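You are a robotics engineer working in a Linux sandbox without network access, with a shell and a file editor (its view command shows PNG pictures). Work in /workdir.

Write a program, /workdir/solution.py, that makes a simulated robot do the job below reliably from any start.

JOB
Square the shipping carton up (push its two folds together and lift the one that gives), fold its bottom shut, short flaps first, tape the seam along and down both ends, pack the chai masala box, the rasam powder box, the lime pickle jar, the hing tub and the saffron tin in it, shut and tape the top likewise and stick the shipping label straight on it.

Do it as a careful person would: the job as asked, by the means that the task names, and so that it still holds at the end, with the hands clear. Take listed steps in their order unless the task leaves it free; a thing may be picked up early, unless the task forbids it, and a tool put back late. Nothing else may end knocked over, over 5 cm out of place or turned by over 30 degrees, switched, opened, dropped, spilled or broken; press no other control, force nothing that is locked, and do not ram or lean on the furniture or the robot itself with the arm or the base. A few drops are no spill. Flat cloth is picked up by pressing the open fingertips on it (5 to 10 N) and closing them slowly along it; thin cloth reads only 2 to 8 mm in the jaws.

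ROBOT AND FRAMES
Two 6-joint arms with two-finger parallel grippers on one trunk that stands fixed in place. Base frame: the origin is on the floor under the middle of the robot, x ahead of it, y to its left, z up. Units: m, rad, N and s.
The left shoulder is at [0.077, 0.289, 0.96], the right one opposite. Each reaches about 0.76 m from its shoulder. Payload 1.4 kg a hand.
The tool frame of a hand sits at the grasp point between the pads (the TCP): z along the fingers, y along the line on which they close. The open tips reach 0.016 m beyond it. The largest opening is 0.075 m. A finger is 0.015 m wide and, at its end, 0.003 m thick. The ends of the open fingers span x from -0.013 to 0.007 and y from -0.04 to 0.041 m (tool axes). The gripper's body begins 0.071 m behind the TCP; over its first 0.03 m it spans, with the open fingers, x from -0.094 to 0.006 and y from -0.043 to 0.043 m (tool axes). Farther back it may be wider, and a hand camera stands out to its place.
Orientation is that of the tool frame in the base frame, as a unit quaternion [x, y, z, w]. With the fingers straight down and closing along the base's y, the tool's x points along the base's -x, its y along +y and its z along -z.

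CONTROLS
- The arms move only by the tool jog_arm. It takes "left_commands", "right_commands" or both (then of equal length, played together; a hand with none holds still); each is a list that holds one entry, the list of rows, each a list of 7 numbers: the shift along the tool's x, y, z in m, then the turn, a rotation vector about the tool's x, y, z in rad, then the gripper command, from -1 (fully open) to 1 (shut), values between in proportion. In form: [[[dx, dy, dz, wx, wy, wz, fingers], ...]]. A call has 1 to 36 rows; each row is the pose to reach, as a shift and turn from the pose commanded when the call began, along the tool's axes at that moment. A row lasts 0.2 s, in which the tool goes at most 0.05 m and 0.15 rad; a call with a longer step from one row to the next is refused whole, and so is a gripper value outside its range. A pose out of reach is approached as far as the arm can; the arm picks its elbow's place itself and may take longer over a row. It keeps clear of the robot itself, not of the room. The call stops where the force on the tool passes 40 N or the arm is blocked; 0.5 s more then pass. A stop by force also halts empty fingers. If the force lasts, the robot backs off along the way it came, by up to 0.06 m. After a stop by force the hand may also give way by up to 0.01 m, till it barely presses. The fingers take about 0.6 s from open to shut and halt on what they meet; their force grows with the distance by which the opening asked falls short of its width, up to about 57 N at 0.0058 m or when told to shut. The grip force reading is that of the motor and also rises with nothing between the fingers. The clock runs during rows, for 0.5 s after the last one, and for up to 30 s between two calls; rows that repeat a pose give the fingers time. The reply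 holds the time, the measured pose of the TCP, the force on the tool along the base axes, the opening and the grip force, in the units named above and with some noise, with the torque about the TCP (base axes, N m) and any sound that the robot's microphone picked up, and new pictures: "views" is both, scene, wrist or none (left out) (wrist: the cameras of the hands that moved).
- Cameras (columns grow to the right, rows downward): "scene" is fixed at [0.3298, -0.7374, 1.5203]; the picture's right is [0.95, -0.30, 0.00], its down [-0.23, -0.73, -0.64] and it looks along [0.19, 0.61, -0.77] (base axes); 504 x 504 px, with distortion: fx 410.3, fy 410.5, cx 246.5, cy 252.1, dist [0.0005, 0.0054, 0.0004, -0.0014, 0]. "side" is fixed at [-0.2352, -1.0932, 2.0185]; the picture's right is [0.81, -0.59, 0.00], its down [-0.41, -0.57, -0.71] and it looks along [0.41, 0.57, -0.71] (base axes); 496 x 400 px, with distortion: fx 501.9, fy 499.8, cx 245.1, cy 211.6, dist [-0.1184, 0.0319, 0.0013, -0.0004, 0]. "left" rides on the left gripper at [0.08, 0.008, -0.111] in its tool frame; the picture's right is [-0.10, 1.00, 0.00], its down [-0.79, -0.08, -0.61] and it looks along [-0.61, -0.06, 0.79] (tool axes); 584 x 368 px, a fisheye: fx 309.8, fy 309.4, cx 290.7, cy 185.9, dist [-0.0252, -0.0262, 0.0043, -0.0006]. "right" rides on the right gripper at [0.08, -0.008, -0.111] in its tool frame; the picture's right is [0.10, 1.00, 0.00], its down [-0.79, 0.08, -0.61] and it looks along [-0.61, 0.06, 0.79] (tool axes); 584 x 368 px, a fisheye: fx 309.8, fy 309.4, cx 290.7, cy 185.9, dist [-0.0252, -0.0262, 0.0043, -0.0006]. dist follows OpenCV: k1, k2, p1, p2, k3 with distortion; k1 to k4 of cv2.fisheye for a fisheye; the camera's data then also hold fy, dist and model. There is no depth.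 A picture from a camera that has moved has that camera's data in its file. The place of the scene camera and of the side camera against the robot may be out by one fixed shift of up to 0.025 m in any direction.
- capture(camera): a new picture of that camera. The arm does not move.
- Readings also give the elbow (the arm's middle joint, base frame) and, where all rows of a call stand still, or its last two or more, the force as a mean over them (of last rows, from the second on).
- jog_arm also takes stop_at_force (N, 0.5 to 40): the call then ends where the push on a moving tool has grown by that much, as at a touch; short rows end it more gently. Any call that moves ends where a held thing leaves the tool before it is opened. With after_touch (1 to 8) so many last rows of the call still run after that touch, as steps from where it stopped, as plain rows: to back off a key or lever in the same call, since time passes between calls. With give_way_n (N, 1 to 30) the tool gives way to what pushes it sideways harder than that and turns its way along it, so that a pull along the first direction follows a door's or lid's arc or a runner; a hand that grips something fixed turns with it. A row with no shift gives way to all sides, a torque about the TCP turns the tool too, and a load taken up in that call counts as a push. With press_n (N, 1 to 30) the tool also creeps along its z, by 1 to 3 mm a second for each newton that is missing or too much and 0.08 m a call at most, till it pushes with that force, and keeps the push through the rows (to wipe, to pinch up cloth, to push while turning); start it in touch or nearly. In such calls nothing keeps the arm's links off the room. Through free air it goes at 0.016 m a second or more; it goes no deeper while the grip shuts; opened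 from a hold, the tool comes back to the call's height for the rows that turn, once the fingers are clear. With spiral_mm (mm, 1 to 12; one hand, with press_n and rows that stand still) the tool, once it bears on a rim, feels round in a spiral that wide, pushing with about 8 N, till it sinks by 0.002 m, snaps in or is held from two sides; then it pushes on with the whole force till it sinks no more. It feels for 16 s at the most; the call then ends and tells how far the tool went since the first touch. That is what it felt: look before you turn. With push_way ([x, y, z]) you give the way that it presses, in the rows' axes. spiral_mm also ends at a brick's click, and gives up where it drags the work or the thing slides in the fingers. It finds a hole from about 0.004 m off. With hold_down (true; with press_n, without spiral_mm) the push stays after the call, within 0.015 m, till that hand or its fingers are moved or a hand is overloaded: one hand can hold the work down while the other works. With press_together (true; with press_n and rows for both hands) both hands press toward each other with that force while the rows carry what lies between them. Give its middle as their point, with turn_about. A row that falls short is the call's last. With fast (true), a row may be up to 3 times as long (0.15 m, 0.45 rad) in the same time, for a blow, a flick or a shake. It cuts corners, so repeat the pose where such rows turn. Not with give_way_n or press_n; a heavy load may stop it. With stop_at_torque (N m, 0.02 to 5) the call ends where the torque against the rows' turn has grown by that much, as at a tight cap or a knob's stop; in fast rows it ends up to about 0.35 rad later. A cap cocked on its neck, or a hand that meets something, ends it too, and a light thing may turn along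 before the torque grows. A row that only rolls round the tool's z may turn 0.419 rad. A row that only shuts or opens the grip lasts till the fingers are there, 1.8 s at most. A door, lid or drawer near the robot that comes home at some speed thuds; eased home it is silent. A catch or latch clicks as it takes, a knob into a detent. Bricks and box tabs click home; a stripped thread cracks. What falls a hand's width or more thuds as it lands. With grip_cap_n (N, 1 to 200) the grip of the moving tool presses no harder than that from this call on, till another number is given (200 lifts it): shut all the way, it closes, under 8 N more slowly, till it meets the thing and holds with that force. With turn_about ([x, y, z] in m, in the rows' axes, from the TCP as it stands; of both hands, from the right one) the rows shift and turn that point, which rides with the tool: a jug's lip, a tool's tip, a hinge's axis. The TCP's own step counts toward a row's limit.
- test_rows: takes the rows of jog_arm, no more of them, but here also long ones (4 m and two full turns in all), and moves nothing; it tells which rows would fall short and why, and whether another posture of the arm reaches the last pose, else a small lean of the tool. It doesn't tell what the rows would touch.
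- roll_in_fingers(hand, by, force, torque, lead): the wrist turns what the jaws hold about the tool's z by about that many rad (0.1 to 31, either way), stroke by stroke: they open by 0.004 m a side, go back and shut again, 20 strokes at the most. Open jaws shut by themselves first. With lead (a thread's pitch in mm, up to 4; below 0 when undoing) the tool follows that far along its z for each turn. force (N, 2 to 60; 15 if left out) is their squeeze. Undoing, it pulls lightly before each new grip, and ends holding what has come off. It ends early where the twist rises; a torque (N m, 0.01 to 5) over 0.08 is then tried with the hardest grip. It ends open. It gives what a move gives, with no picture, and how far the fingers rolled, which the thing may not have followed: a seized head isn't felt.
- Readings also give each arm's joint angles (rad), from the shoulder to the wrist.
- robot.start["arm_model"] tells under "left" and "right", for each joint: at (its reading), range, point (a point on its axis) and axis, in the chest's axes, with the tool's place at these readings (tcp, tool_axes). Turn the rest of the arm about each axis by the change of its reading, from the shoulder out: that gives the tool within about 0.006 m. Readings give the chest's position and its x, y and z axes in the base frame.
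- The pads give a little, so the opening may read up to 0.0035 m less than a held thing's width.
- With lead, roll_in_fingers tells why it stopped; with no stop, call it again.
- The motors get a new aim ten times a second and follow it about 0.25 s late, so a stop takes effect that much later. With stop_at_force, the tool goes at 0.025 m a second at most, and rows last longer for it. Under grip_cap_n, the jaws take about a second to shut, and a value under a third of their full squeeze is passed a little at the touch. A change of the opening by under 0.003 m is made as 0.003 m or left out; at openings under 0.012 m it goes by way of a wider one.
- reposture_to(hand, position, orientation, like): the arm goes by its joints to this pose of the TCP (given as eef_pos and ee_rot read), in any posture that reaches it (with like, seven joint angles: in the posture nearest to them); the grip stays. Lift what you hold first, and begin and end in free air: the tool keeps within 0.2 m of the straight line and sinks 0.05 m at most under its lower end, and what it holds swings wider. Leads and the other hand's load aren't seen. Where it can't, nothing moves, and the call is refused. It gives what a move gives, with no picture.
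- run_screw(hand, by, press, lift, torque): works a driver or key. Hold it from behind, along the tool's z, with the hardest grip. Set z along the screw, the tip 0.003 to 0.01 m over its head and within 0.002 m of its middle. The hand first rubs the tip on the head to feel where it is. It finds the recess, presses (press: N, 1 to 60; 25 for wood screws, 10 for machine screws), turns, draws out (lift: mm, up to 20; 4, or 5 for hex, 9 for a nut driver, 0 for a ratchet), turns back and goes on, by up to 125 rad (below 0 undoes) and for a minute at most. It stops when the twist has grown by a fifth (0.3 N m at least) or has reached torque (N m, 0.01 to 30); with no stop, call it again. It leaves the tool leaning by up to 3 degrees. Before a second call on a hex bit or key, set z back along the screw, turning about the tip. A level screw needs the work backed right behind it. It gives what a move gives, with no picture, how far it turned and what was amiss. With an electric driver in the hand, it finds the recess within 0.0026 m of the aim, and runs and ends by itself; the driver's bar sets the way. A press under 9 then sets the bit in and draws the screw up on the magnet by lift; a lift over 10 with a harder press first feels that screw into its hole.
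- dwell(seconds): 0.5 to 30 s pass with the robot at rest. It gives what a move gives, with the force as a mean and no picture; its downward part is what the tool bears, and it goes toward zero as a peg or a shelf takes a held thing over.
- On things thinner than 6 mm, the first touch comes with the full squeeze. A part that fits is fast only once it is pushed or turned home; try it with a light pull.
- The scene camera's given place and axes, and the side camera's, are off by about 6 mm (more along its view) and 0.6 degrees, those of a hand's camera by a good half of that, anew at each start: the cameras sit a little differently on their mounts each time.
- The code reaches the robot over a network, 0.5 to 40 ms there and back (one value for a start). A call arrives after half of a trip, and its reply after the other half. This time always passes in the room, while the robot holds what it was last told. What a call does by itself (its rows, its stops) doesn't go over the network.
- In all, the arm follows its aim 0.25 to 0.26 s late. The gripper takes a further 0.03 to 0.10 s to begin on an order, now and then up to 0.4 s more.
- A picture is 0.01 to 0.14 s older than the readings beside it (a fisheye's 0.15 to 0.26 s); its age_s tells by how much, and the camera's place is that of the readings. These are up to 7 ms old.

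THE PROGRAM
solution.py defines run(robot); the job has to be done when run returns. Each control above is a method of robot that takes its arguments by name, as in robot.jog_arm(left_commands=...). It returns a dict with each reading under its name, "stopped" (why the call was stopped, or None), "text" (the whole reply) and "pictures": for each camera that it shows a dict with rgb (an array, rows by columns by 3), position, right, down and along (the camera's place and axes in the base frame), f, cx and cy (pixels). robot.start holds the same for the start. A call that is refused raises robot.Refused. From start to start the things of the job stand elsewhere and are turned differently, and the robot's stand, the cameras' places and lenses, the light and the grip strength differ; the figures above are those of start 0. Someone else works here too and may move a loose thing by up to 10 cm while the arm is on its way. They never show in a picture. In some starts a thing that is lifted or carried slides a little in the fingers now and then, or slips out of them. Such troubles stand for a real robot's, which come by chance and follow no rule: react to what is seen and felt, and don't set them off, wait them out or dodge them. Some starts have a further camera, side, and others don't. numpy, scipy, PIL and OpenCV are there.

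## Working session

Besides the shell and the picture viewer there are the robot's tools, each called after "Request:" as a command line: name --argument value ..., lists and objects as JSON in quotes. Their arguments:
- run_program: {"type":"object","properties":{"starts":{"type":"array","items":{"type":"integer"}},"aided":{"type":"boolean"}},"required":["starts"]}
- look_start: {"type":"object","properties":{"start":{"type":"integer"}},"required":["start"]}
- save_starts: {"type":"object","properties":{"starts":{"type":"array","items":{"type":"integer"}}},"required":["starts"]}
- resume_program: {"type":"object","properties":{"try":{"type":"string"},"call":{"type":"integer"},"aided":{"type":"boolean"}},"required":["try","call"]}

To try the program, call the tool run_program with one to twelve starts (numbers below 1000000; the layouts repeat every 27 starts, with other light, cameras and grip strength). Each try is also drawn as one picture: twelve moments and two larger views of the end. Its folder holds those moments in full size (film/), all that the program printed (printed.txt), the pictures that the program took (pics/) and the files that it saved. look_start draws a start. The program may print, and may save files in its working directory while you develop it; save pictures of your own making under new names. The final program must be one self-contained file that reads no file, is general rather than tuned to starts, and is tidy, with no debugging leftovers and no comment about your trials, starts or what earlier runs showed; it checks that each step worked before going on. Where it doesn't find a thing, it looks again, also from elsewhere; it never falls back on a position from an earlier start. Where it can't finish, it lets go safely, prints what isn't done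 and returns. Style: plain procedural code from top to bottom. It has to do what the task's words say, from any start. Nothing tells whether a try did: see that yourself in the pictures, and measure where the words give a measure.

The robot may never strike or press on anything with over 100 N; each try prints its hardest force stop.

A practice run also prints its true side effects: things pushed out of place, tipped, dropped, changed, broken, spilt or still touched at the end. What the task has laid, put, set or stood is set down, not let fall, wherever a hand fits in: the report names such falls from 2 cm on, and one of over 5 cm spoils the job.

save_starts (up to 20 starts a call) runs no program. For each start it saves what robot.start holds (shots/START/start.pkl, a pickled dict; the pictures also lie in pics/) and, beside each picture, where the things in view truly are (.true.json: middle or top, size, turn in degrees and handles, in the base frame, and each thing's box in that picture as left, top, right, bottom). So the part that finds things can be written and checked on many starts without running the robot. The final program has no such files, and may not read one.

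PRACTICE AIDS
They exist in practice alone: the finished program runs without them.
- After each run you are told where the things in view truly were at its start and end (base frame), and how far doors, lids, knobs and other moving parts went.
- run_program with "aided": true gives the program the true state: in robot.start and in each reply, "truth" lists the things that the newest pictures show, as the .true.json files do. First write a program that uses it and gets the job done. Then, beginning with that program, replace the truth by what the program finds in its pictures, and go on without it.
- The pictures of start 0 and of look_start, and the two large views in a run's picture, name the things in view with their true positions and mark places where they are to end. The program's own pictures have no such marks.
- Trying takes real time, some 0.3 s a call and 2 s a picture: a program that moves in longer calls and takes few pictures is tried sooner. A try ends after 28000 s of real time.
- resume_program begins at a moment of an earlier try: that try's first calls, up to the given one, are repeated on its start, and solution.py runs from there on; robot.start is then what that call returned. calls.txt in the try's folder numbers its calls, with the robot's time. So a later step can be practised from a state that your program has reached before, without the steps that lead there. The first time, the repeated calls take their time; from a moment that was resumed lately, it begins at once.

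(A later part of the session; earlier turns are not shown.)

```bash
cd /workdir; cat src/seal.py src/space.py src/harness.py
```

```text
from fold import *


# The tape sticks only near the seam; these shifts across it are tried in turn.
SEARCH = V(0, 0.011, -0.011, 0.022, -0.022)
# How far the roller goes down the end walls, and the places along the seam at which the tape is looked for.
LEG, TRACK = 0.04, np.r_[-0.158, -0.146, -0.134, np.linspace(-0.11, 0.11, 19), 0.134, 0.146, 0.158]


def roller_pose(box, u, z, pitch, along=0.0, down=0.0, v=0.0):
    """The right hand's pose with the gun's roller over the seam, nose down by some degrees, and its push."""
    A = rot(Z, box[1])
    R = A @ rot(X, deg(pitch)) @ np.column_stack([-Y, Z, -X])
    return spot(box, v, u, z) + R @ (G.grasp[0] - ROLLER), R @ G.grasp[1], 1.0, A @ V(0, along, -down)


def roller_at(box):
    """Where the roller is by the arm's readings: across, along and above the carton."""
    return (fingertip('right') - box[0]) @ rot(Z, box[1])


def rips(ways, **kw):
    """Moves the hands slowly; returns whether tape was heard to come off the roll."""
    G.heard = ''
    go(ways, **{'step': 0.008, 'turn': 0.08, **kw})
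    return 'rip' in G.heard


def tack():
    """Tapes the right half of the seam while the left hand holds the long flaps down."""
    box = (G.box.c, G.box.psi)
    for v in SEARCH:
        def at(u, z, *push):
            return roller_pose(box, u, z, 85, *push, v=v)
        travel({'right': at(-0.1, 0.05)}, pace=0.08)
        settle('right')
        G.spy.gun('tack')  # dev
        stuck = rips({'right': [at(-0.1, 0.016), at(-0.1, 0.014, 0, 5), at(-0.1, 0.014, 0, 10), at(-0.1, 0.014, 0, 10), at(-0.085, 0.014, 2, 10)]})
        G.spy.gun('tack pressed')  # dev
        stuck = stuck and rips({'right': [at(-0.01, 0.014, 2, 10)]})
        u = -0.01 if stuck else -0.085
        go({'right': [at(u, 0.014, 0, 4), at(u, 0.02), at(u - 0.01, 0.06), at(-0.1, 0.09), at(-0.17, 0.06)]}, step=0.02)
        if stuck:
            go({'left': [hold_pose(box, 0.002, 5), hold_pose(box, 0.004), hold_pose(box, 0.06)]}, step=0.015)
            see_box('left', free=('far', 'near'))
            if min(G.box.flaps['far'], G.box.flaps['near']) < 70:
                raise Trouble('the tape did not hold the flaps')
            set_box(far=90, near=90)
            return True
    raise Trouble('the tape would not stick')


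def end_pose(box, v=0.0, gap=0.0, push=0.0, up=0.0):
    """The left hand's shut fingertips on the left end wall."""
    A = rot(Z, box[1])
    return (*tip(spot(box, v, LONG / 2 + 0.005 + gap, up - 0.032), A @ lean(-90, 45, -90)), 1.0, -A @ Y * push)


def gun_clamp(box, off, gap=0.0, push=0.0, up=0.0):
    """The shut carton between the left fingertips and the gun's roller, which are off its middle so as to turn it."""
    return {'left': end_pose(box, off, gap, push, up), 'right': roller_pose(box, -0.134 - gap, up - 0.04, 85, push, v=-off)}


def finger_clamp(box, off, gap=0.0, push=0.0, up=0.0):
    """The open carton between both hands' fingertips."""
    return {h: clamp_pose(h, spot(box, SIDE[h] * off, 0, up - 0.045), box[1], 85, gap, push) for h in HANDS}


def taping_turn(x):
    """The carton's turn at which the gun reaches both its ends, by how far out it stands."""
    return deg(46 + 200 * (x - 0.43))


def slide_box(clamp, turn=lambda x: 0.0):
    """Slides the carton to the work place and turns it."""
    for attempt in range(4):
        c, psi, goal = G.box.c, G.box.psi, turn(G.work[0])
        if np.abs(c[:2] - G.work).max() < 0.015 + 0.008 * attempt * (2 - G.box.legs) and abs(psi - turn(c[0])) < deg(4 + attempt):
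            return
        off = -0.008 * np.sign(goal - psi) * (abs(goal - psi) > deg(8))

        def at(k, *a):
            return clamp((c + (V(*G.work, c[2]) - c) * k, psi + (goal - psi) * k), off, *a)
        travel(at(0, 0.03), grip=1.0, pace=0.08)
        together([at(0), at(0, 0, 2), at(0, 0, 3.5)], step=0.008)
        together([at(k, 0, 3.5) for k in (0.2, 0.4, 0.6, 0.8, 1, 1)], step=0.012, turn=0.07)
        make_good(at(1, 0, 3.5))
        together([at(1), at(1, 0.025), at(1, 0.03, 0, 0.05)], step=0.015)
        set_box(c=G.work, psi=goal)
        see_box(*(h for h in HANDS if not G.load[h]))


def sight_gun(box):
    """Holds the gun over the carton and measures how it sits in the hand."""
    travel({'right': roller_pose(box, -0.02, 0.04, 68)}, pace=0.08)
    travel({'left': LOOKOUT['left']}, grip=1.0, hold=2)
    settle('right')
    cams = [dict(cam, arms=cam['arms'][:18]) for cam in map(snap, ('left', *G.watchers))]
    p, R = pose('right')
    A = R @ G.grasp[1].T

    def gun(x):
        return p + A @ (x[:3] - G.grasp[0]), A @ turned(V(x[3], x[4], 0))

    def shape(x):
        at, B = gun(x)
        return {kind: [at + lump @ B.T] for kind, lump in (('tape red / drab paper', ROLL), ('red / drab paper tape', HUB), ('red / drab paper', HANDLE))}
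    x, pure, full = match(cams, shape, np.zeros(5), (0.005, 0.005, 0.005, 0.02, 0.04), 0.03)
    G.spy.gun('before sight')  # dev
    log('   sighted', (x[:3] * 1000).round(), np.degrees(x[3:]).round(1), pure, full)  # dev
    if pure > 0.85 and full > 0.3:
        at, B = gun(x - V(0.003, -0.002, 0, 0, 0))
        carry_gun((B.T @ (p - at), B.T @ R))
    G.spy.gun('sighted')  # dev
    go({'right': [roller_pose(box, -0.1, 0.06, 70), roller_pose(box, -0.17, 0.05, 76)]}, step=0.025)


def brace_pose(box, gap=0.0, down=0.0, along=0.0):
    """The left hand astride the far edge, with one pad on the top."""
    R = rot(Z, box[1]) @ lean(-135, 42, -90)
    p = spot(box, 0.058, 0.02, 0.002 + gap) - R @ V(0, -0.0375, 0.016)
    return p, R, -1.0, lasting('left', p, R, rot(Z, box[1]) @ V(0, along, -down))


def roll_wall(box, s, start, end, pitch, guess):
    """Rolls over the left (1) or right (-1) end wall, farther to the side each time till the tape sticks. Returns where across it did, or None."""
    for side in guess + SEARCH:
        def at(u, z, push, trim=np.zeros(3)):
            return {'right': roller_pose(box, s * u, z + trim[2], pitch, -s * push, v=side + trim[0]), 'left': brace_pose(box, 0, 18, s * push * 0.35)}
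        together([at(0.143, start, 0)], step=0.012)
        settle('right', tol=0.004)
        G.heard, trim = '', np.zeros(3)
        together([at(0.134, start, push) for push in (1, 3.5, 6)], step=0.006)
        for z in (start, end):
            together([at(0.134, z, 8, trim)] * 2, step=0.006)
            G.spy.gun('leg')  # dev
            off = V(side, 0, z) - roller_at(box) * (1, 0, 1)
            if np.abs(off).max() > 0.004:
                trim = np.clip(trim + off, -0.012, 0.012)
                together([at(0.134, z, 8, trim)] * 2, step=0.004)
                G.spy.gun('leg trimmed')  # dev
        firm = s * roller_at(box)[1] > 0.105
        together([at(0.134, end, 4, trim), at(0.136, end, 0), at(0.144, end, 0)], step=0.008)
        if not firm:
            break
        if 'rip' in G.heard:
            return side
    return None


def roll_top(box, side):
    """Takes the tape over the right edge, along the seam and over the left edge.

    Returns how much higher than expected the roller ran, or None if the tape did not come off the roll all the way."""
    def at(*a, trim=0.0):
        return roller_pose(box, *a, v=side + trim)
    go({'right': [at(-0.142, 0.033, 76)]}, step=0.012)
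    settle('right', tol=0.004)
    go({'right': [at(-0.106, 0.033, 75), at(-0.103, 0.014, 74), at(-0.103, 0.014, 74, 0, 5), at(-0.103, 0.014, 74, 0, 9)]}, step=0.008)
    trim, rise = -0.005, 0.0
    for u, pitch in ((-0.03, 68), (0.04, 57), (0.116, 42)):
        G.spy.gun('top')  # dev
        v, _, z = roller_at(box)
        trim, rise = np.clip(trim + 0.7 * (side - v), -0.012, 0.012), np.clip(z - 0.016, -0.004, 0.012)
        if z < 0.002 or not rips({'right': [at(u, 0.014 + rise, pitch, 1, 9, trim=trim)]}):
            return None
    go({'right': [at(0.116, 0.014 + rise, 42, 0, 4, trim=trim), at(0.118, 0.022 + rise, 40), at(0.147, 0.022 + rise, 40)]}, step=0.008)
    return rise


def strip(shift):
    """One strip of tape up the right end, along the seam and down the left end, while the left hand holds the carton. Returns whether it is down.

    Pressed on the top, the gun yields away from the hand; the roller is aimed that much nearer, and by some shift."""
    box = (G.box.c, G.box.psi)

    def at(*a):
        return roller_pose(box, *a)
    sight_gun(box)
    travel({'left': brace_pose(box, 0.03)}, grip=-1.0)
    settle('left')
    G.point['left'] = V(0, -0.0375, 0.016)
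    go({'left': [brace_pose(box, 0.002)] + [brace_pose(box, 0, down) for down in (6, 12, 18, 18)]}, step=0.01)
    travel({'right': at(-0.155, -LEG, 84)}, pace=0.08)
    side = roll_wall(box, -1, -LEG, -0.008, 84, 0.0)
    rise = None if side is None else roll_top(box, 1.3 * side + shift - (0.008 if G.box.legs else 0.003))
    laid = rise is not None and roll_wall(box, 1, rise - 0.008, rise - LEG, 40, 1.3 * side) is not None
    u = roller_at(box)[1]
    u, pitch = u + 0.012 * np.sign(u), np.interp(u, (-0.14, 0.14), (80, 48))
    go({'right': [(*aim('right'), 1.0, 0 * Z), at(u, max(-0.03, roller_at(box)[2] + 0.01), pitch), at(u, 0.09, max(70, pitch))]}, step=0.015)
    go({'left': [brace_pose(box, 0, 12), brace_pose(box, 0, 6), brace_pose(box), brace_pose(box, 0.04)]}, step=0.02)
    unload('left')
    travel({'left': LOOKOUT['left']})
    go({'right': [at(min(u, 0), 0.07, 70), at(-0.17, 0.06, 70)]}, step=0.025)
    see_box('left')
    log('   laid', laid, ''.join(' +-'[k] for k in tape_seen(np.arange(-0.19, 0.191, 0.01))), ''.join(' +-'[k] for k in tape_seen(TRACK)))  # dev
    return laid and (tape_seen(TRACK) < 0).sum() < 2


def seal():
    """Tapes the seam that is on top; for that the carton is turned so that the gun reaches both ends."""
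    def work():
        fetch_gun()
        if not tacked:
            tacked.append(tack())
        if not any(laid):
            slide_box(gun_clamp, taping_turn)
            laid.append(strip(shift))
        if any(laid) and G.box.legs:
            slide_box(gun_clamp)
        lay_gun(G.rack)
    tacked, laid = [], []
    for shift in (0.0, 0.006, -0.006, 0.0):
        with_gun(work)
        if any(laid):
            return
    raise Trouble('the tape is not down all along')


def clamp_pose(h, p, psi, turn, gap=0.0, squeeze=0.0):
    """Shut fingertips on an end wall, on an axis through p that the carton can swing round; the hand is turned about that axis."""
    A, s = rot(Z, psi), SIDE[h]
    R = A @ rot(Y, deg(turn - (60 if h == 'left' else 75))) @ lean(-90 * s, *((55 - turn / 8, 0) if h == 'left' else (45, 180)))
    return (*tip(p + A @ Y * s * (0.128 + gap), R), 1.0, -s * squeeze * A @ Y)


def flip():
    """Turns the carton over: held near its open end, it swings round as it is lifted, and is set down on its taped bottom."""
    def at(p, psi, *a):
        return {h: clamp_pose(h, p, psi, *a) for h in HANDS}

    def over(dx, z, *a):
        return at(V(G.work[0] + dx, G.work[1], TABLE + z), 0.0, *a)
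    box, G.work = see_box(*HANDS), G.packing
    for across, high in ((-0.026, 0.1), (-0.03, 0.097), (-0.022, 0.102)):
        p = V(*spot(box, across, 0, 0)[:2], TABLE + high)
        travel(at(p, box[1], 0, 0.026), grip=1.0)
        settle(*HANDS)
        together([at(p, box[1], 0, 0, squeeze) for squeeze in (0, 2, 5, 10, 10)], step=0.008)
        log('   clamp', *(((fingertip(h) - p) * 1000).round() for h in HANDS))  # dev
        together([over(-0.024, 0.14, 0, 0, 10)] + [over(-0.02, 0.175, turn, 0, 10) for turn in (0, 0, 0, 0, 0, 0, 45, 45, 85, 85, 85)], step=0.008)
        together([over(-0.02, 0.14, 85, 0, 10), over(0.01, 0.12, 85, 0, 10), over(0.035, 0.087, 85, 0, 10)], step=0.008)
        together([over(0.035, 0.087, 85, 0, 5), over(0.035, 0.087, 85), over(0.035, 0.1, 85, 0.03)], step=0.008)
        set_box(c=G.work, psi=0.0, skew=0.0, legs=False, **dict.fromkeys(SIDES, 0))
        box = see_box(*HANDS, free=HANDS)
        log('   legs', tape_seen(V(-0.215, -0.205, -0.195, 0.195, 0.205, 0.215)))  # dev
        if G.box.sure > 0.9 and tape_seen(V(-0.215, -0.205, -0.195, 0.195, 0.205, 0.215)).sum() > 0:
            straighten()
            return slide_box(finger_clamp)
    raise Trouble('the carton did not come to stand on its bottom')


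from motion import *

TABLE = 0.74
# Balls (x, y, z, radius in the tool's frame) that make up a finger, and the rest of the hand.
FINGER = np.array([(.003, .001, .012, .004), (-.009, .001, .012, .004), (.002, .003, -.008, .005), (-.018, .003, -.008, .005),
                   (0, .007, -.032, .008), (-.017, .007, -.032, .008), (-.034, .007, -.032, .008),
                   (-.004, .011, -.058, .011), (-.028, .011, -.058, .011), (-.052, .011, -.058, .011), (-.08, .011, -.07, .012)])
PALM = np.array([(x, y, -.09, .02) for x in (-.014, -.044, -.074) for y in (-.026, 0, .026)] +
                [(-.044, 0, -.125, .034), (-.044, 0, -.166, .04), (.087, 0, -.12, .019)] + [(x, 0, -.119, .007) for x in (0, .012, .024, .036, .048, .06)])


def balls(h, q, width=None):
    """Centres and radii of balls that cover an arm and what it holds; the first 22 are the fingers."""
    width = 0.0375 * (1 - G.grip[h]) if width is None else width
    p, R, J, at = fk(h, q, True)
    finger = FINGER + V(0, width / 2, 0, 0)
    hand = np.vstack([finger, finger * V(1, -1, 1, 1), PALM, G.held[h]])
    up = J[3:, 4] * (1 if h == 'left' else -1)
    arm = [(*(at[4] + up * .05), .035), (*at[3], .042), (*at[2], .052)]
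    arm += [(*(at[2] + (at[3] - at[2]) * t), .042) for t in (.2, .4, .6, .8)]
    arm = np.array(arm)
    P = np.vstack([p + hand[:, :3] @ R.T, arm[:, :3]])
    return root(h) + (P - root(h)) @ turned(G.arm[h][13:16]).T + G.arm[h][10:13], np.r_[hand[:, 3], arm[:, 3]]


def whole(h, q, width=None):
    """The same with the upper arm and the arm's foot, as the other arm meets it."""
    P, r = balls(h, q, width)
    at = fk(h, q, True)[3]
    more = [at[1] + (at[2] - at[1]) * t for t in (0, .25, .5, .75)] + [root(h) - Z * .05]
    return np.vstack([P, more]), np.r_[r, [.055] * 5]


def block(centre, yaw, size):
    return np.asarray(centre, float), rot(Z, yaw), np.asarray(size, float) / 2


def gaps(P, r, blocks):
    """Each ball's distance from the nearest block."""
    best = np.full(len(P), 1.0)
    for c, A, half in blocks:
        d = np.abs((P - c) @ A) - half
        best = np.minimum(best, np.linalg.norm(np.maximum(d, 0), axis=1) + np.minimum(d.max(1), 0))
    return best - r


def other(h):
    return HANDS[1 - HANDS.index(h)]


def room(h, q, skip=(), width=None, mate=None):
    """An arm's distance from the things that are known, and from the other arm's balls."""
    P, r = balls(h, q, width)
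    gap = gaps(P, r, [b for name, b in G.blocks.items() if name not in skip]).min()
    if mate is not None:
        gap = min(gap, (np.linalg.norm(P[:, None] - mate[0], axis=2) - r[:, None] - mate[1]).min())
    return gap


def merit(h, poses, touch=(), skip=(), width=None):
    """Above zero if some poses are all in reach and clear, up to 0.025 with ease. The fingers may touch some things; others are skipped."""
    solved = [solve(h, *e[:2]) for e in poses]
    ease = min(0.025, (min(m for q, m in solved) - 0.06) * 0.08)
    for q, _ in solved if ease > 0 else ():
        P, r = balls(h, q, width)
        gap = gaps(P, r, [b for name, b in G.blocks.items() if name not in skip and name not in touch])
        ease = min(ease, gap.min(), gaps(P[22:], r[22:], [G.blocks[name] for name in touch if name in G.blocks]).min())
    return ease


def strides(way, pace):
    out = []
    for a, b in zip(way, way[1:]):
        n = 1 + int(np.abs(b - a).max() / pace)
        out += [a + (b - a) * i / n for i in range(1, n + 1)]
    return out


def route(h, goal, width, mate):
    """Joint way points to a goal that keep clear of everything; the roomiest that was found."""
    start = G.q[h]
    ends = [(q, room(h, q, (), width, mate)) for q in (start, goal)]

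    def lack(way, worst):
        most = 0.0
        steps = strides(way, 0.07)
        for q in steps[1::3] + steps[::3] + steps[2::3]:
            need = min(0.03, *(gap - 0.003 + 0.04 * np.abs(q - e).max() for e, gap in ends))
            most = max(most, need - room(h, q, (), width, mate))
            if most >= worst:
                break
        return most

    best = (lack([start, goal], 9), [start, goal])
    rng = np.random.default_rng(0)
    for i in range(250):
        if best[0] <= 0:
            break
        spread, vias = 0.03 + i * 0.001, []
        for t in ((0.5,), (0.0, 1.0), (0.2, 0.8))[i % 3]:
            p, R = place_of(h, start + (goal - start) * t)
            d = rng.normal(0, spread, 3) * V(0.6, 0.6, 0.7)
            p = p + V(d[0], d[1], abs(d[2]) + spread / 2) - R[:, 2] * spread * rng.random()
            vias += [q for q, m in (solve(h, p, between((p, R), (p, lean(heading(h, p), 45)), k)[1]) for k in (0, 0.15, 0.3, 0.6)) if m > 0.3][:1]
        way = [start, *vias, goal]
        best = min(best, (lack(way, best[0]), way), key=lambda e: e[0])
    if best[0] > 0: log('   !! route', h, round(best[0], 3), [round(e[1], 3) for e in ends])  # dev
    return best[1]


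def travel(goals, grip=None, pace=0.11, hold=1, **kw):
    """Takes the hands by their joints to {hand: (p, R)}, round what is in the way."""
    end = {h: reach(h, *g[:2]) for h, g in goals.items()}
    grips = {h: G.grip[h] if grip is None else grip for h in end}
    width = {h: 0.0375 * (1 - min(grips[h], G.grip[h])) for h in end}
    if len(end) == 2:
        ways = {h: strides(route(h, end[h], width[h], None), pace) for h in end}
        n = max(map(len, ways.values()))
        ways = {h: [w[min(i, len(w) - 1)] for i in range(n + hold)] for h, w in ways.items()}
        apart = [room('left', a, G.blocks, width['left'], whole('right', b, width['right'])) for a, b in zip(ways['left'], ways['right'])]
        if min(apart) > min(0.04, apart[0] - 0.005, apart[-1] - 0.005):
            return drive({h: [(q, grips[h]) for q in ways[h]] for h in end}, 0, **kw)
    for h in sorted(end, key=lambda h: -room(h, end[h], G.blocks, width[h], whole(other(h), G.q[other(h)]))):
        way = strides(route(h, end[h], width[h], whole(other(h), G.q[other(h)])), pace)
        if not drive({h: [(q, grips[h]) for q in way + way[-1:] * hold]}, 0, **kw):
            return False
    return True
import pickle, glob, time, os, traceback
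def wrap(a,per=360): return (a+per/2)%per-per/2
class Spy:
    """Development harness: wraps the robot, logs to log.txt, keeps the truth apart from the program."""
    def __init__(s,robot,n=0):
        s.robot,s.n,s.T,s.seen,s.t,s.watch,s.fr,s.last=robot,n,{},{},0,False,None,''; s.loud=s.pics=False; s.Refused=robot.Refused; s.f=open('log.txt','a'); s.start=s.take(robot.start); s.k=n
    def take(s,r):
        r=dict(r); t=r.pop('truth',None) or []
        for x in (t.get('things',t) if isinstance(t,dict) else t): s.T[x['name']]=x; s.seen[x['name']]=s.n
        s.t=r.get('t',s.t); return r
    def say(s,*a):
        s.f.write(f'[{s.n} {s.t:.0f}s] '+' '.join(f'{x:.4g}' if isinstance(x,float) else str(x) for x in a)+'\n'); s.f.flush()
    def __getattr__(s,name):
        fn=getattr(s.robot,name)
        def call(**kw):
            if s.pics and name=='jog_arm' and 'views' not in kw: kw['views']='scene'
            r=fn(**kw); s.n+=1
            r=s.take(r)
            known=('stops so far','t:','left_','right_','chest','left joints','right joints')
            extra=[l for l in r['text'].split('\n') if l.strip() and not l.startswith(known)] if name!='capture' else []
            if extra or r.get('stopped'): s.say('   >>',' | '.join(extra)[:130],*((r['left_force'],r['right_force']) if r.get('stopped') else ()))
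            if s.watch and name=='jog_arm':
                st=s.state()
                if st!=s.last or s.loud: s.say('     ~',st,*((r['left_force'],r['right_force']) if s.loud else ()))
                s.last=st
            return r
        return call
    def fresh(s,n,age=6): return s.T.get(n) if s.n-s.seen.get(n,-99)<=age else None
    def state(s,age=0):
        C='shipping carton'; out=[f"{n[16:].replace(' flap','').replace(' bottom','B').replace(' top','T').replace(' wall','W')}={t['now']:.0f}" for n,t in sorted(s.T.items()) if 'now' in t and s.fresh(n,age) and ('wall' in n and 'left' in n and abs(t['now']-90)>2.5 or 'flap' in n and abs(t['now'])>2.5 and abs(t['now']-90)>.6)]
        t=s.fresh(C,age)
        return ' '.join(out)+(f" {t['centre']} yaw {t['yaw']:.0f}"+(f" tilt {t['tilt']}" if t['tilt']!=90 else '') if t else '')
    def true_flat(s):
        b,l=s.T['shipping carton back wall'],s.T['shipping carton left wall']
        u=unit((V(*l['centre'])-V(*b['centre']))*V(1,1,0)); c=V(*b['centre'])+u*0.085
        return V(c[0],c[1],math.atan2(u[1],u[0])-math.pi/2)
    def framed(s,flat):
        try: s.fr=(s.true_flat(),V(*flat)); s.say('frame off',((s.fr[1]-s.fr[0])[:2]*1e3).round(),round(wrap(math.degrees(s.fr[1][2]-s.fr[0][2])),1))
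        except KeyError: s.fr=(np.zeros(3),np.zeros(3))
    def to(s,p,yaw=0):
        tf,fl=s.fr; d=deg(wrap(math.degrees(fl[2]-tf[2])))
        return V(*(fl[:2]+(rot(Z,d)@V(p[0]-tf[0],p[1]-tf[1],0))[:2]),p[2] if len(p)>2 else 0),yaw+math.degrees(d)
    def thing(s,name):
        t=s.fresh({'gun':'red tape gun','label':'shipping label'}.get(name,name),12)
        if not t: return
        p,y=s.to(t['centre'],t['yaw']); x=G.at[name]
        s.say('     err',name,((x[:2]-p[:2])*1e3).round(),'' if name in GOODS and GOODS[name][3] else round(wrap(math.degrees(x[2])-y-(90 if name=='label' else 0),360 if name in('gun','label') else 180)),'tilt',t['tilt'])
    def keep(s,kind,cams,**d):
        pickle.dump(dict(d,cams=[slim(c) for c in cams],cast=G.cast,level=G.level,T={k:v for k,v in s.T.items() if s.fresh(k)},fr=s.fr),open(f'd_{kind}_{s.n:03d}.pkl','wb'))
    def true_box(s):
        w={k:s.fresh('shipping carton'+k) for k in (' left wall',' right wall','',' back wall')}; P={k:s.to(t['centre'])[0] for k,t in w.items() if t}
        c=(P[' left wall']+P[' right wall'])/2 if ' left wall' in P and ' right wall' in P else (P['']+P[' back wall'])/2 if '' in P and ' back wall' in P else None
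        t=w[''] or w[' back wall']
        return c,(wrap(s.to(t['centre'],t['yaw'])[1]+90,180) if t else None)
    def box(s,cams,best,free):
        n=best[0]; c,psi=s.true_box() if s.T else (None,None)
        s.say('   box',n['c'][:2].round(3),round(math.degrees(n['psi'])),*(f"{k}={math.degrees(n[k]) if k=='skew' else n[k]:.0f}" for k in free),f'{best[1]:.2f}/{best[2]:.2f}',
              'err',c is not None and ((n['c']-c)[:2]*1e3).round(),psi is not None and round(math.degrees(n['psi'])-psi),'|',s.state(6).split(' [')[0])
        s.keep('box',cams,best=best,free=free)
    def lying(s,cams,x,pure,cover):
        c,_=s.true_box() if s.T else (None,None)
        s.say('   lying',x[:2].round(3),np.degrees(x[2:]).round(),f'{pure:.2f}/{cover:.2f}','err',c is not None and ((x[:2]-c[:2])*1e3).round(),'|',s.state(6)); s.keep('lying',cams,x=x)
    def flat(s,cams,x,pure,cover):
        try: t=s.true_flat(); p,y=s.to(t,math.degrees(t[2])); e=(((x-p)[:2]*1e3).round(),round(wrap(math.degrees(x[2])-y)))
        except KeyError: e=''
        s.say('   flat',x[:2].round(3),round(math.degrees(x[2])),f'{pure:.2f}/{cover:.2f}','err',*e)
    def label(s):
        t=s.fresh('shipping label'); c,psi=s.true_box() if s.T else (None,None)
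        if t and c is not None:
            p,y=s.to(t['centre'],t['yaw']); s.say('     label vuz',((p-c)@rot(Z,deg(psi))*1e3).round(),'turn',round(wrap(y-psi,90),1),'tilt',t['tilt'])
    def gun(s,tag):
        if not s.T: return
        if not s.fresh('red tape gun',0): snap('scene')
        t=s.fresh('red tape gun',0)
        if not t: return
        p,R=pose('right'); Rg=R@G.grasp[1].T; o=p-Rg@G.grasp[0]; A=rot(Z,G.box.psi)
        s.say('     gun',tag,'true-model vuz',(A.T@(s.to(t['centre'])[0]-o)*1e3).round(),'tilt',t['tilt'],round(math.degrees(math.acos(Rg[2,2]))),'roller',(A.T@(fingertip('right')-G.box.c)*1e3).round())
def slim(cam): return {k:v for k,v in cam.items() if k in('p','R','f','c','k','fish','rgb','name','arms')}
def ckpt(name):
    d={k:v for k,v in G.__dict__.items() if k not in('robot','say','spy')}; d['_spy']={k:getattr(G.spy,k) for k in ('n','T','seen','fr')}
    pickle.dump(d,open(f'ck_{name}.pkl','wb')); log('== ckpt',name,'call',G.spy.n,time.strftime('%H:%M:%S'),f'cpu {time.process_time():.0f}')
def devrun(robot,last=99,src=None,first=0,watch=(),pics=(),loud=False,ck=None,exp=None):
    spy=Spy(robot); spy.loud=loud
    if src:
        d=pickle.load(open(glob.glob(f'/workdir/runs/{src}/ck_{ck or first}.pkl')[0],'rb')); spy.__dict__.update(d.pop('_spy')); G.__dict__.update(d); G.robot=spy
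    else: begin(spy)
    G.say,G.spy=spy.say,spy
    try:
        if exp: spy.watch=bool(watch); exp()
        for i,(name,step) in enumerate(STEPS):
            if first<=i<=last:
                log('==',i,name); spy.watch=i in watch; spy.pics=i in pics; step(); ckpt(i+1)
    except Trouble as e: log('TROUBLE',e)
    except Exception: log('CRASH',traceback.format_exc())
def state(tag,box=None):
    box=box or (G.box.c,G.box.psi); A=rot(Z,box[1]); c,psi=G.spy.true_box()
    log('  ',tag,*(f"{h[0]} at {((fingertip(h)-box[0])@A*1e3).round()} F {(V(*G.r[h+'_force'])@A).round()}" for h in HANDS),'box',c is not None and ((c-box[0])@A*1e3)[:2].round(),psi is not None and round(psi-math.degrees(box[1]),1),G.spy.T['shipping carton']['tilt'])
```

```bash
cd /workdir; tail -30 runs/104_start64/printed.txt | cut -c1-220; tail -8 runs/104_start64/calls.txt | cut -c1-250; tail -c 2500 runs/104_start64/log.txt
```

```text
591 1012.2 s jog_arm
592 1015.4 s jog_arm
593 1016.3 s jog_arm
594 1017.3 s jog_arm
595 1019.6 s jog_arm
596 1022.8 s jog_arm
597 1024.4 s jog_arm
598 1025.5 s jog_arm
ler [  -5. -126.  -14.]
[529 912s]      gun leg trimmed true-model vuz [-1. -4. -2.] tilt 87 87 roller [  -4. -126.   -9.]
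[533 918s]    >> heard: rip
[533 918s]      gun top true-model vuz [1. 1. 0.] tilt 90 90 roller [  -5. -100.   13.]
[534 921s]    >> heard: rip, rip
[534 921s]      gun top true-model vuz [ 1. -0. -1.] tilt 91 90 roller [ -4. -30.  13.]
[535 925s]    >> heard: rip, rip
[535 925s]      gun top true-model vuz [-1. -0. -2.] tilt 91 91 roller [ 0. 39. 14.]
[536 929s]    >> heard: rip, rip
[541 935s]    >> heard: rip
[542 936s]      gun leg true-model vuz [ 2.  6. -3.] tilt 90 89 roller [ -6. 128. -11.]
[543 937s]      gun leg trimmed true-model vuz [ 1.  5. -3.] tilt 90 89 roller [ -0. 128. -10.]
[544 939s]    >> heard: rip
[544 939s]      gun leg true-model vuz [ 2.  5. -2.] tilt 90 89 roller [  0. 128. -43.]
[546 944s]    >> heard: snap
[552 952s]    box [ 0.4  -0.15] 36 1.00/0.98 err [-1.  0.] -1 | 
[552 952s]    laid True +      ++++++++++++++++++++++++++++++++    ++++++++++++++++++++++
[559 966s]      err gun [-6.  2.] -3 tilt 0
[559 966s] == ckpt 9 call 559 19:16:36 cpu 34
[559 966s] == 9 sticking the label on
[565 976s]    box [ 0.398 -0.148] 35 1.00/0.97 err [-3.  2.] -1 | 
[573 986s]    found label [0.5211 0.0544 0.1932] 0.81 0.7
[578 994s]    found label [0.5285 0.0533 0.1996] 0.88 0.68
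[581 998s]    pinch label (-30, 62, -90) 0.0003 52.1
[586 1003s]    box [ 0.397 -0.148] 35 1.00/0.96 err [-3.  2.] -1 | 
[598 1026s] CRASH Traceback (most recent call last):
  File "solution.py", line 2497, in devrun
    log('==',i,name); spy.watch=i in watch; spy.pics=i in pics; step(); ckpt(i+1)
                                                                ~~~~^^
  File "solution.py", line 2314, in stick_label
    travel({'left': LOOKOUT['left']}, grip=-1.0)
    ~~~~~~^^^^^^^^^^^^^^^^^^^^^^^^^^^^^^^^^^^^^^
  File "solution.py", line 530, in travel
    if not drive({h: [(q, grips[h]) for q in way + way[-1:] * hold]}, 0, **kw):
           ~~~~~^^^^^^^^^^^^^^^^^^^^^^^^^^^^^^^^^^^^^^^^^^^^^^^^^^^^^^^^^^^^^^
  File "solution.py", line 325, in drive
    G.r = G.robot.jog_arm(**args, **kw)
          ~~~~~~~~~~~~~~~^^^^^^^^^^^^^^
  File "solution.py", line 2422, in call
    r=fn(**kw); s.n+=1
    return self._answer()
           ~~~~~~~~~~~~^^
Refused: the controller broke the call off; the robot may have moved
```

```bash
cd /workdir; for d in runs/09[3-9]_* runs/10[0-9]_*; do f=$d/log.txt; [ -f $f ] || continue; awk -v d=$d '/== [0-9]+ /{st=$0} /held thing left/{ if (st !~ /standing it up/) print d, substr(st,index(st,"==")), "|", substr($0,1,150)}' $f; done; ls runs | tail -50 | tr '\n' ' '; cat tools/hover.py; grep -n "placed(" src/erect.py src/pack.py src/carton.py src/calib.py src/fold.py
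```

```text
runs/100_start5 == 0 clearing the table | [53 86s]    >> stopped in row 6 (left hand): the held thing left the tool; the commanded pose is now the measured one [0.9, -0.5, -0.3] [-0.4, -0.8, 0
runs/100_start7 == 4 taping the bottom | [187 338s]    >> heard: thud | stopped in row 2 (right hand): the held thing left the tool; the commanded pose is now the measured one [0.2, -0.3, 3.4
runs/101_start1 == 8 taping the top | [650 1100s]    >> stopped in row 5 (right hand): the held thing left the tool; the commanded pose is now the measured one [-0.7, -0.5, 3.3] [-0.5, 0.9
runs/101_start1 == 8 taping the top | [651 1101s]    >> stopped (right hand): the held thing left the tool; the commanded pose is now the measured one [0.2, 1.1, 2.9] [0.3, 0.1, 1.7]
runs/104_start39 == 8 taping the top | [548 954s]    >> stopped in row 1 (right hand): the held thing left the tool; the commanded pose is now the measured one [0.9, -0.1, 0.8] [0.7, 0.0, -
runs/104_start43 == 4 taping the bottom | [236 438s]    >> heard: thud | stopped in row 25 (right hand): the held thing left the tool; the commanded pose is now the measured one [0.2, -0.7, 0.
084_start5 085_start5 086_start5 087_start5 088_start5 089_start5 090_start5 091_start5 092_start5 093_start5 094_start0 094_start1 094_start10 094_start12 095_start10 096_start10 097_start10 098_start0 098_start1 098_start12 098_start2 098_start3 098_start37 098_start7 098_start9 099_start1 100_start0 100_start1 100_start12 100_start2 100_start3 100_start5 100_start7 100_start9 101_start0 101_start1 101_start19 101_start3 102_start11 102_start19 102_start7 102_start9 103_start11 103_start19 103_start23 103_start7 104_start39 104_start43 104_start51 104_start64 import sys,cv2,json,re,glob,os; sys.path.insert(0,'/workdir/tools')
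from ld import *
G.say=lambda *a:None
def cam_file(f,name):
    j=json.load(open(f[:-4]+'.json')); cam=cam_of(dict(j,rgb=cv2.imread(f)[...,::-1].copy())); cam['name']=name
    if name in HANDS:
        R=cam['R']@G.mount[name][1].T; p=cam['p']-R@G.mount[name][0]; q=ik(name,p,R)[0]; q=q+unseen(name,q,np.zeros(6),G.arm[name])
        cam['tool']=place_of(name,q); cam['p'],cam['R']=eye(name,*cam['tool']); cam['q']=q
    else: cam['p'],cam['R']=G.fixed[name]
    return cam
def cases(run):
    load(run,1); G.say=lambda *a:None; L=open(f'/workdir/runs/{run}/log.txt').read()
    P=[(int(m[1]),m[2],V(*map(float,m[3].split())),V(*map(float,m[4].split())),m[5]) for m in re.finditer(r'\[(\d+) \d+s\]    found ([a-z ]+) \[([^\]]+)\][^\n]*\n\[\d+ \d+s\]      err [a-z ]+ \[([^\]]+)\] (\S*)',L) if int(m[1])>40 and m[2] in GOODS]
    fs=sorted(glob.glob(f'/workdir/runs/{run}/pics/*_left.png'))
    for n,name,x,e,dy in P:
        true=V(*(x[:2]-e/1e3),x[2]-deg(float(dy or 0))); best=None
        for f in fs:
            k=int(os.path.basename(f)[:3])
            if not n-3<=k<=n+60 or not os.path.exists(f'/workdir/runs/{run}/pics/{k+1:03d}_scene.png'): continue
            j=json.load(open(f[:-4]+'.json')); c=cam_of(j); R=c['R']@G.mount['left'][1].T; p=c['p']-R@G.mount['left'][0]; g=p-unit(Z-R[:,2]/2)*.055
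            if np.linalg.norm(g[:2]-x[:2])<.03 and abs(g[2]-TABLE-GOODS[name][2])<.03: best=(f,k)
        if best:
            f,k=best; cams=[cam_file(f,'left')]+[cam_file(f'/workdir/runs/{run}/pics/{k+1+i:03d}_{w}.png',w) for i,w in enumerate(G.watchers)]
            yield name,true,x,cams
if __name__=='__main__':
  res=[]
  for d in sorted(glob.glob('/workdir/runs/10[34]*')):
    for name,true,x,cams in cases(os.path.basename(d)):
        sh=good_shape(name); ray=unit((placed(true,Z*0)-cams[0]['p'])*(1,1,0)); side=np.cross(Z,ray); out=[]; row=[]
        def shape(y): return {k:[l+Z*y[3] for l in v] for k,v in sh(y).items()}
        for cs,sz in ((cams,0),(cams,.004),(cams[:1],0),(cams[:1],.004)):
            y,pure,full=match(cs,shape,(*(true+V(.003,-.003,0)),0),(.008,.008,0 if GOODS[name][3] else .16,sz),.02); e=V(*(y-(*true,0))[:2],0)
            out.append(f'{e@ray*1e3:4.0f} {e@side*1e3:3.0f} z{y[3]*1e3:3.0f}'); row.append((e@ray,e@side))
        res.append(row); print(d[-11:],name[:5],f'tilt {math.degrees(math.acos(-cams[0]["tool"][1][2,2])):.0f} run {V(*(x-true)[:2],0)@ray*1e3:3.0f} |',' | '.join(out))
  res=np.array(res)*1e3; print(res.mean(0).round(1),np.sqrt((res**2).mean(0)).round(1))
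src/erect.py:12:    return (*tip(placed(x, V(off, s * (half + 0.003 + gap), up)), R), 1.0, -s * squeeze * A @ Y)
src/erect.py:40:    return placed(x, [(a, b, 0.02) for a in np.linspace(-0.136, 0.136, 9) for b in np.linspace(-0.205, 0.205, 13)])
src/erect.py:111:        return {'left': (*tip(placed(x, left + V(0, 0.003 + gap, up - 0.004)), L), 1.0, push - Z * down),
src/erect.py:112:                'right': (placed(x, right + V(0, -gap, up)) - R @ V(0, 0.002 + min(past / 4, 0.02), 0.016 - past), R, 1.0, -push - Z * press)}
src/erect.py:121:    leaning = placed(x, [(a, 0.2 + up, up) for a in np.linspace(-0.136, 0.136, 9) for up in (0.03, 0.06, 0.09)])
src/erect.py:159:    note_lying(V(*placed(x, V(0, 0.095, 0))[:2], x[2], 0))
src/erect.py:181:        guess = V(*placed(x, V(0, 0.075, 0))[:2], x[2], deg(-12))
src/erect.py:198:    pivot, high = placed(x, V(0.133, WIDE / 2 * math.sin(x[3]), 0.005)), WIDE * math.cos(x[3]) - 0.002
src/pack.py:87:            return tip(placed(x, V(-0.037 - 0.008 * abs(math.sin(deg(way[0]))) - back, 0, 0.075 + up)), lean(math.degrees(x[2]) + way[0], *way[1:]), grip)
src/carton.py:138:        return {CARDBOARD: [placed(x, cuboid(a * 0.135, (a + 1) * 0.135, b * 0.1025, (b + 1) * 0.1025, 0.002, 0.012)) for a in (-1, 0) for b in (-2, -1, 0, 1)]}
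```

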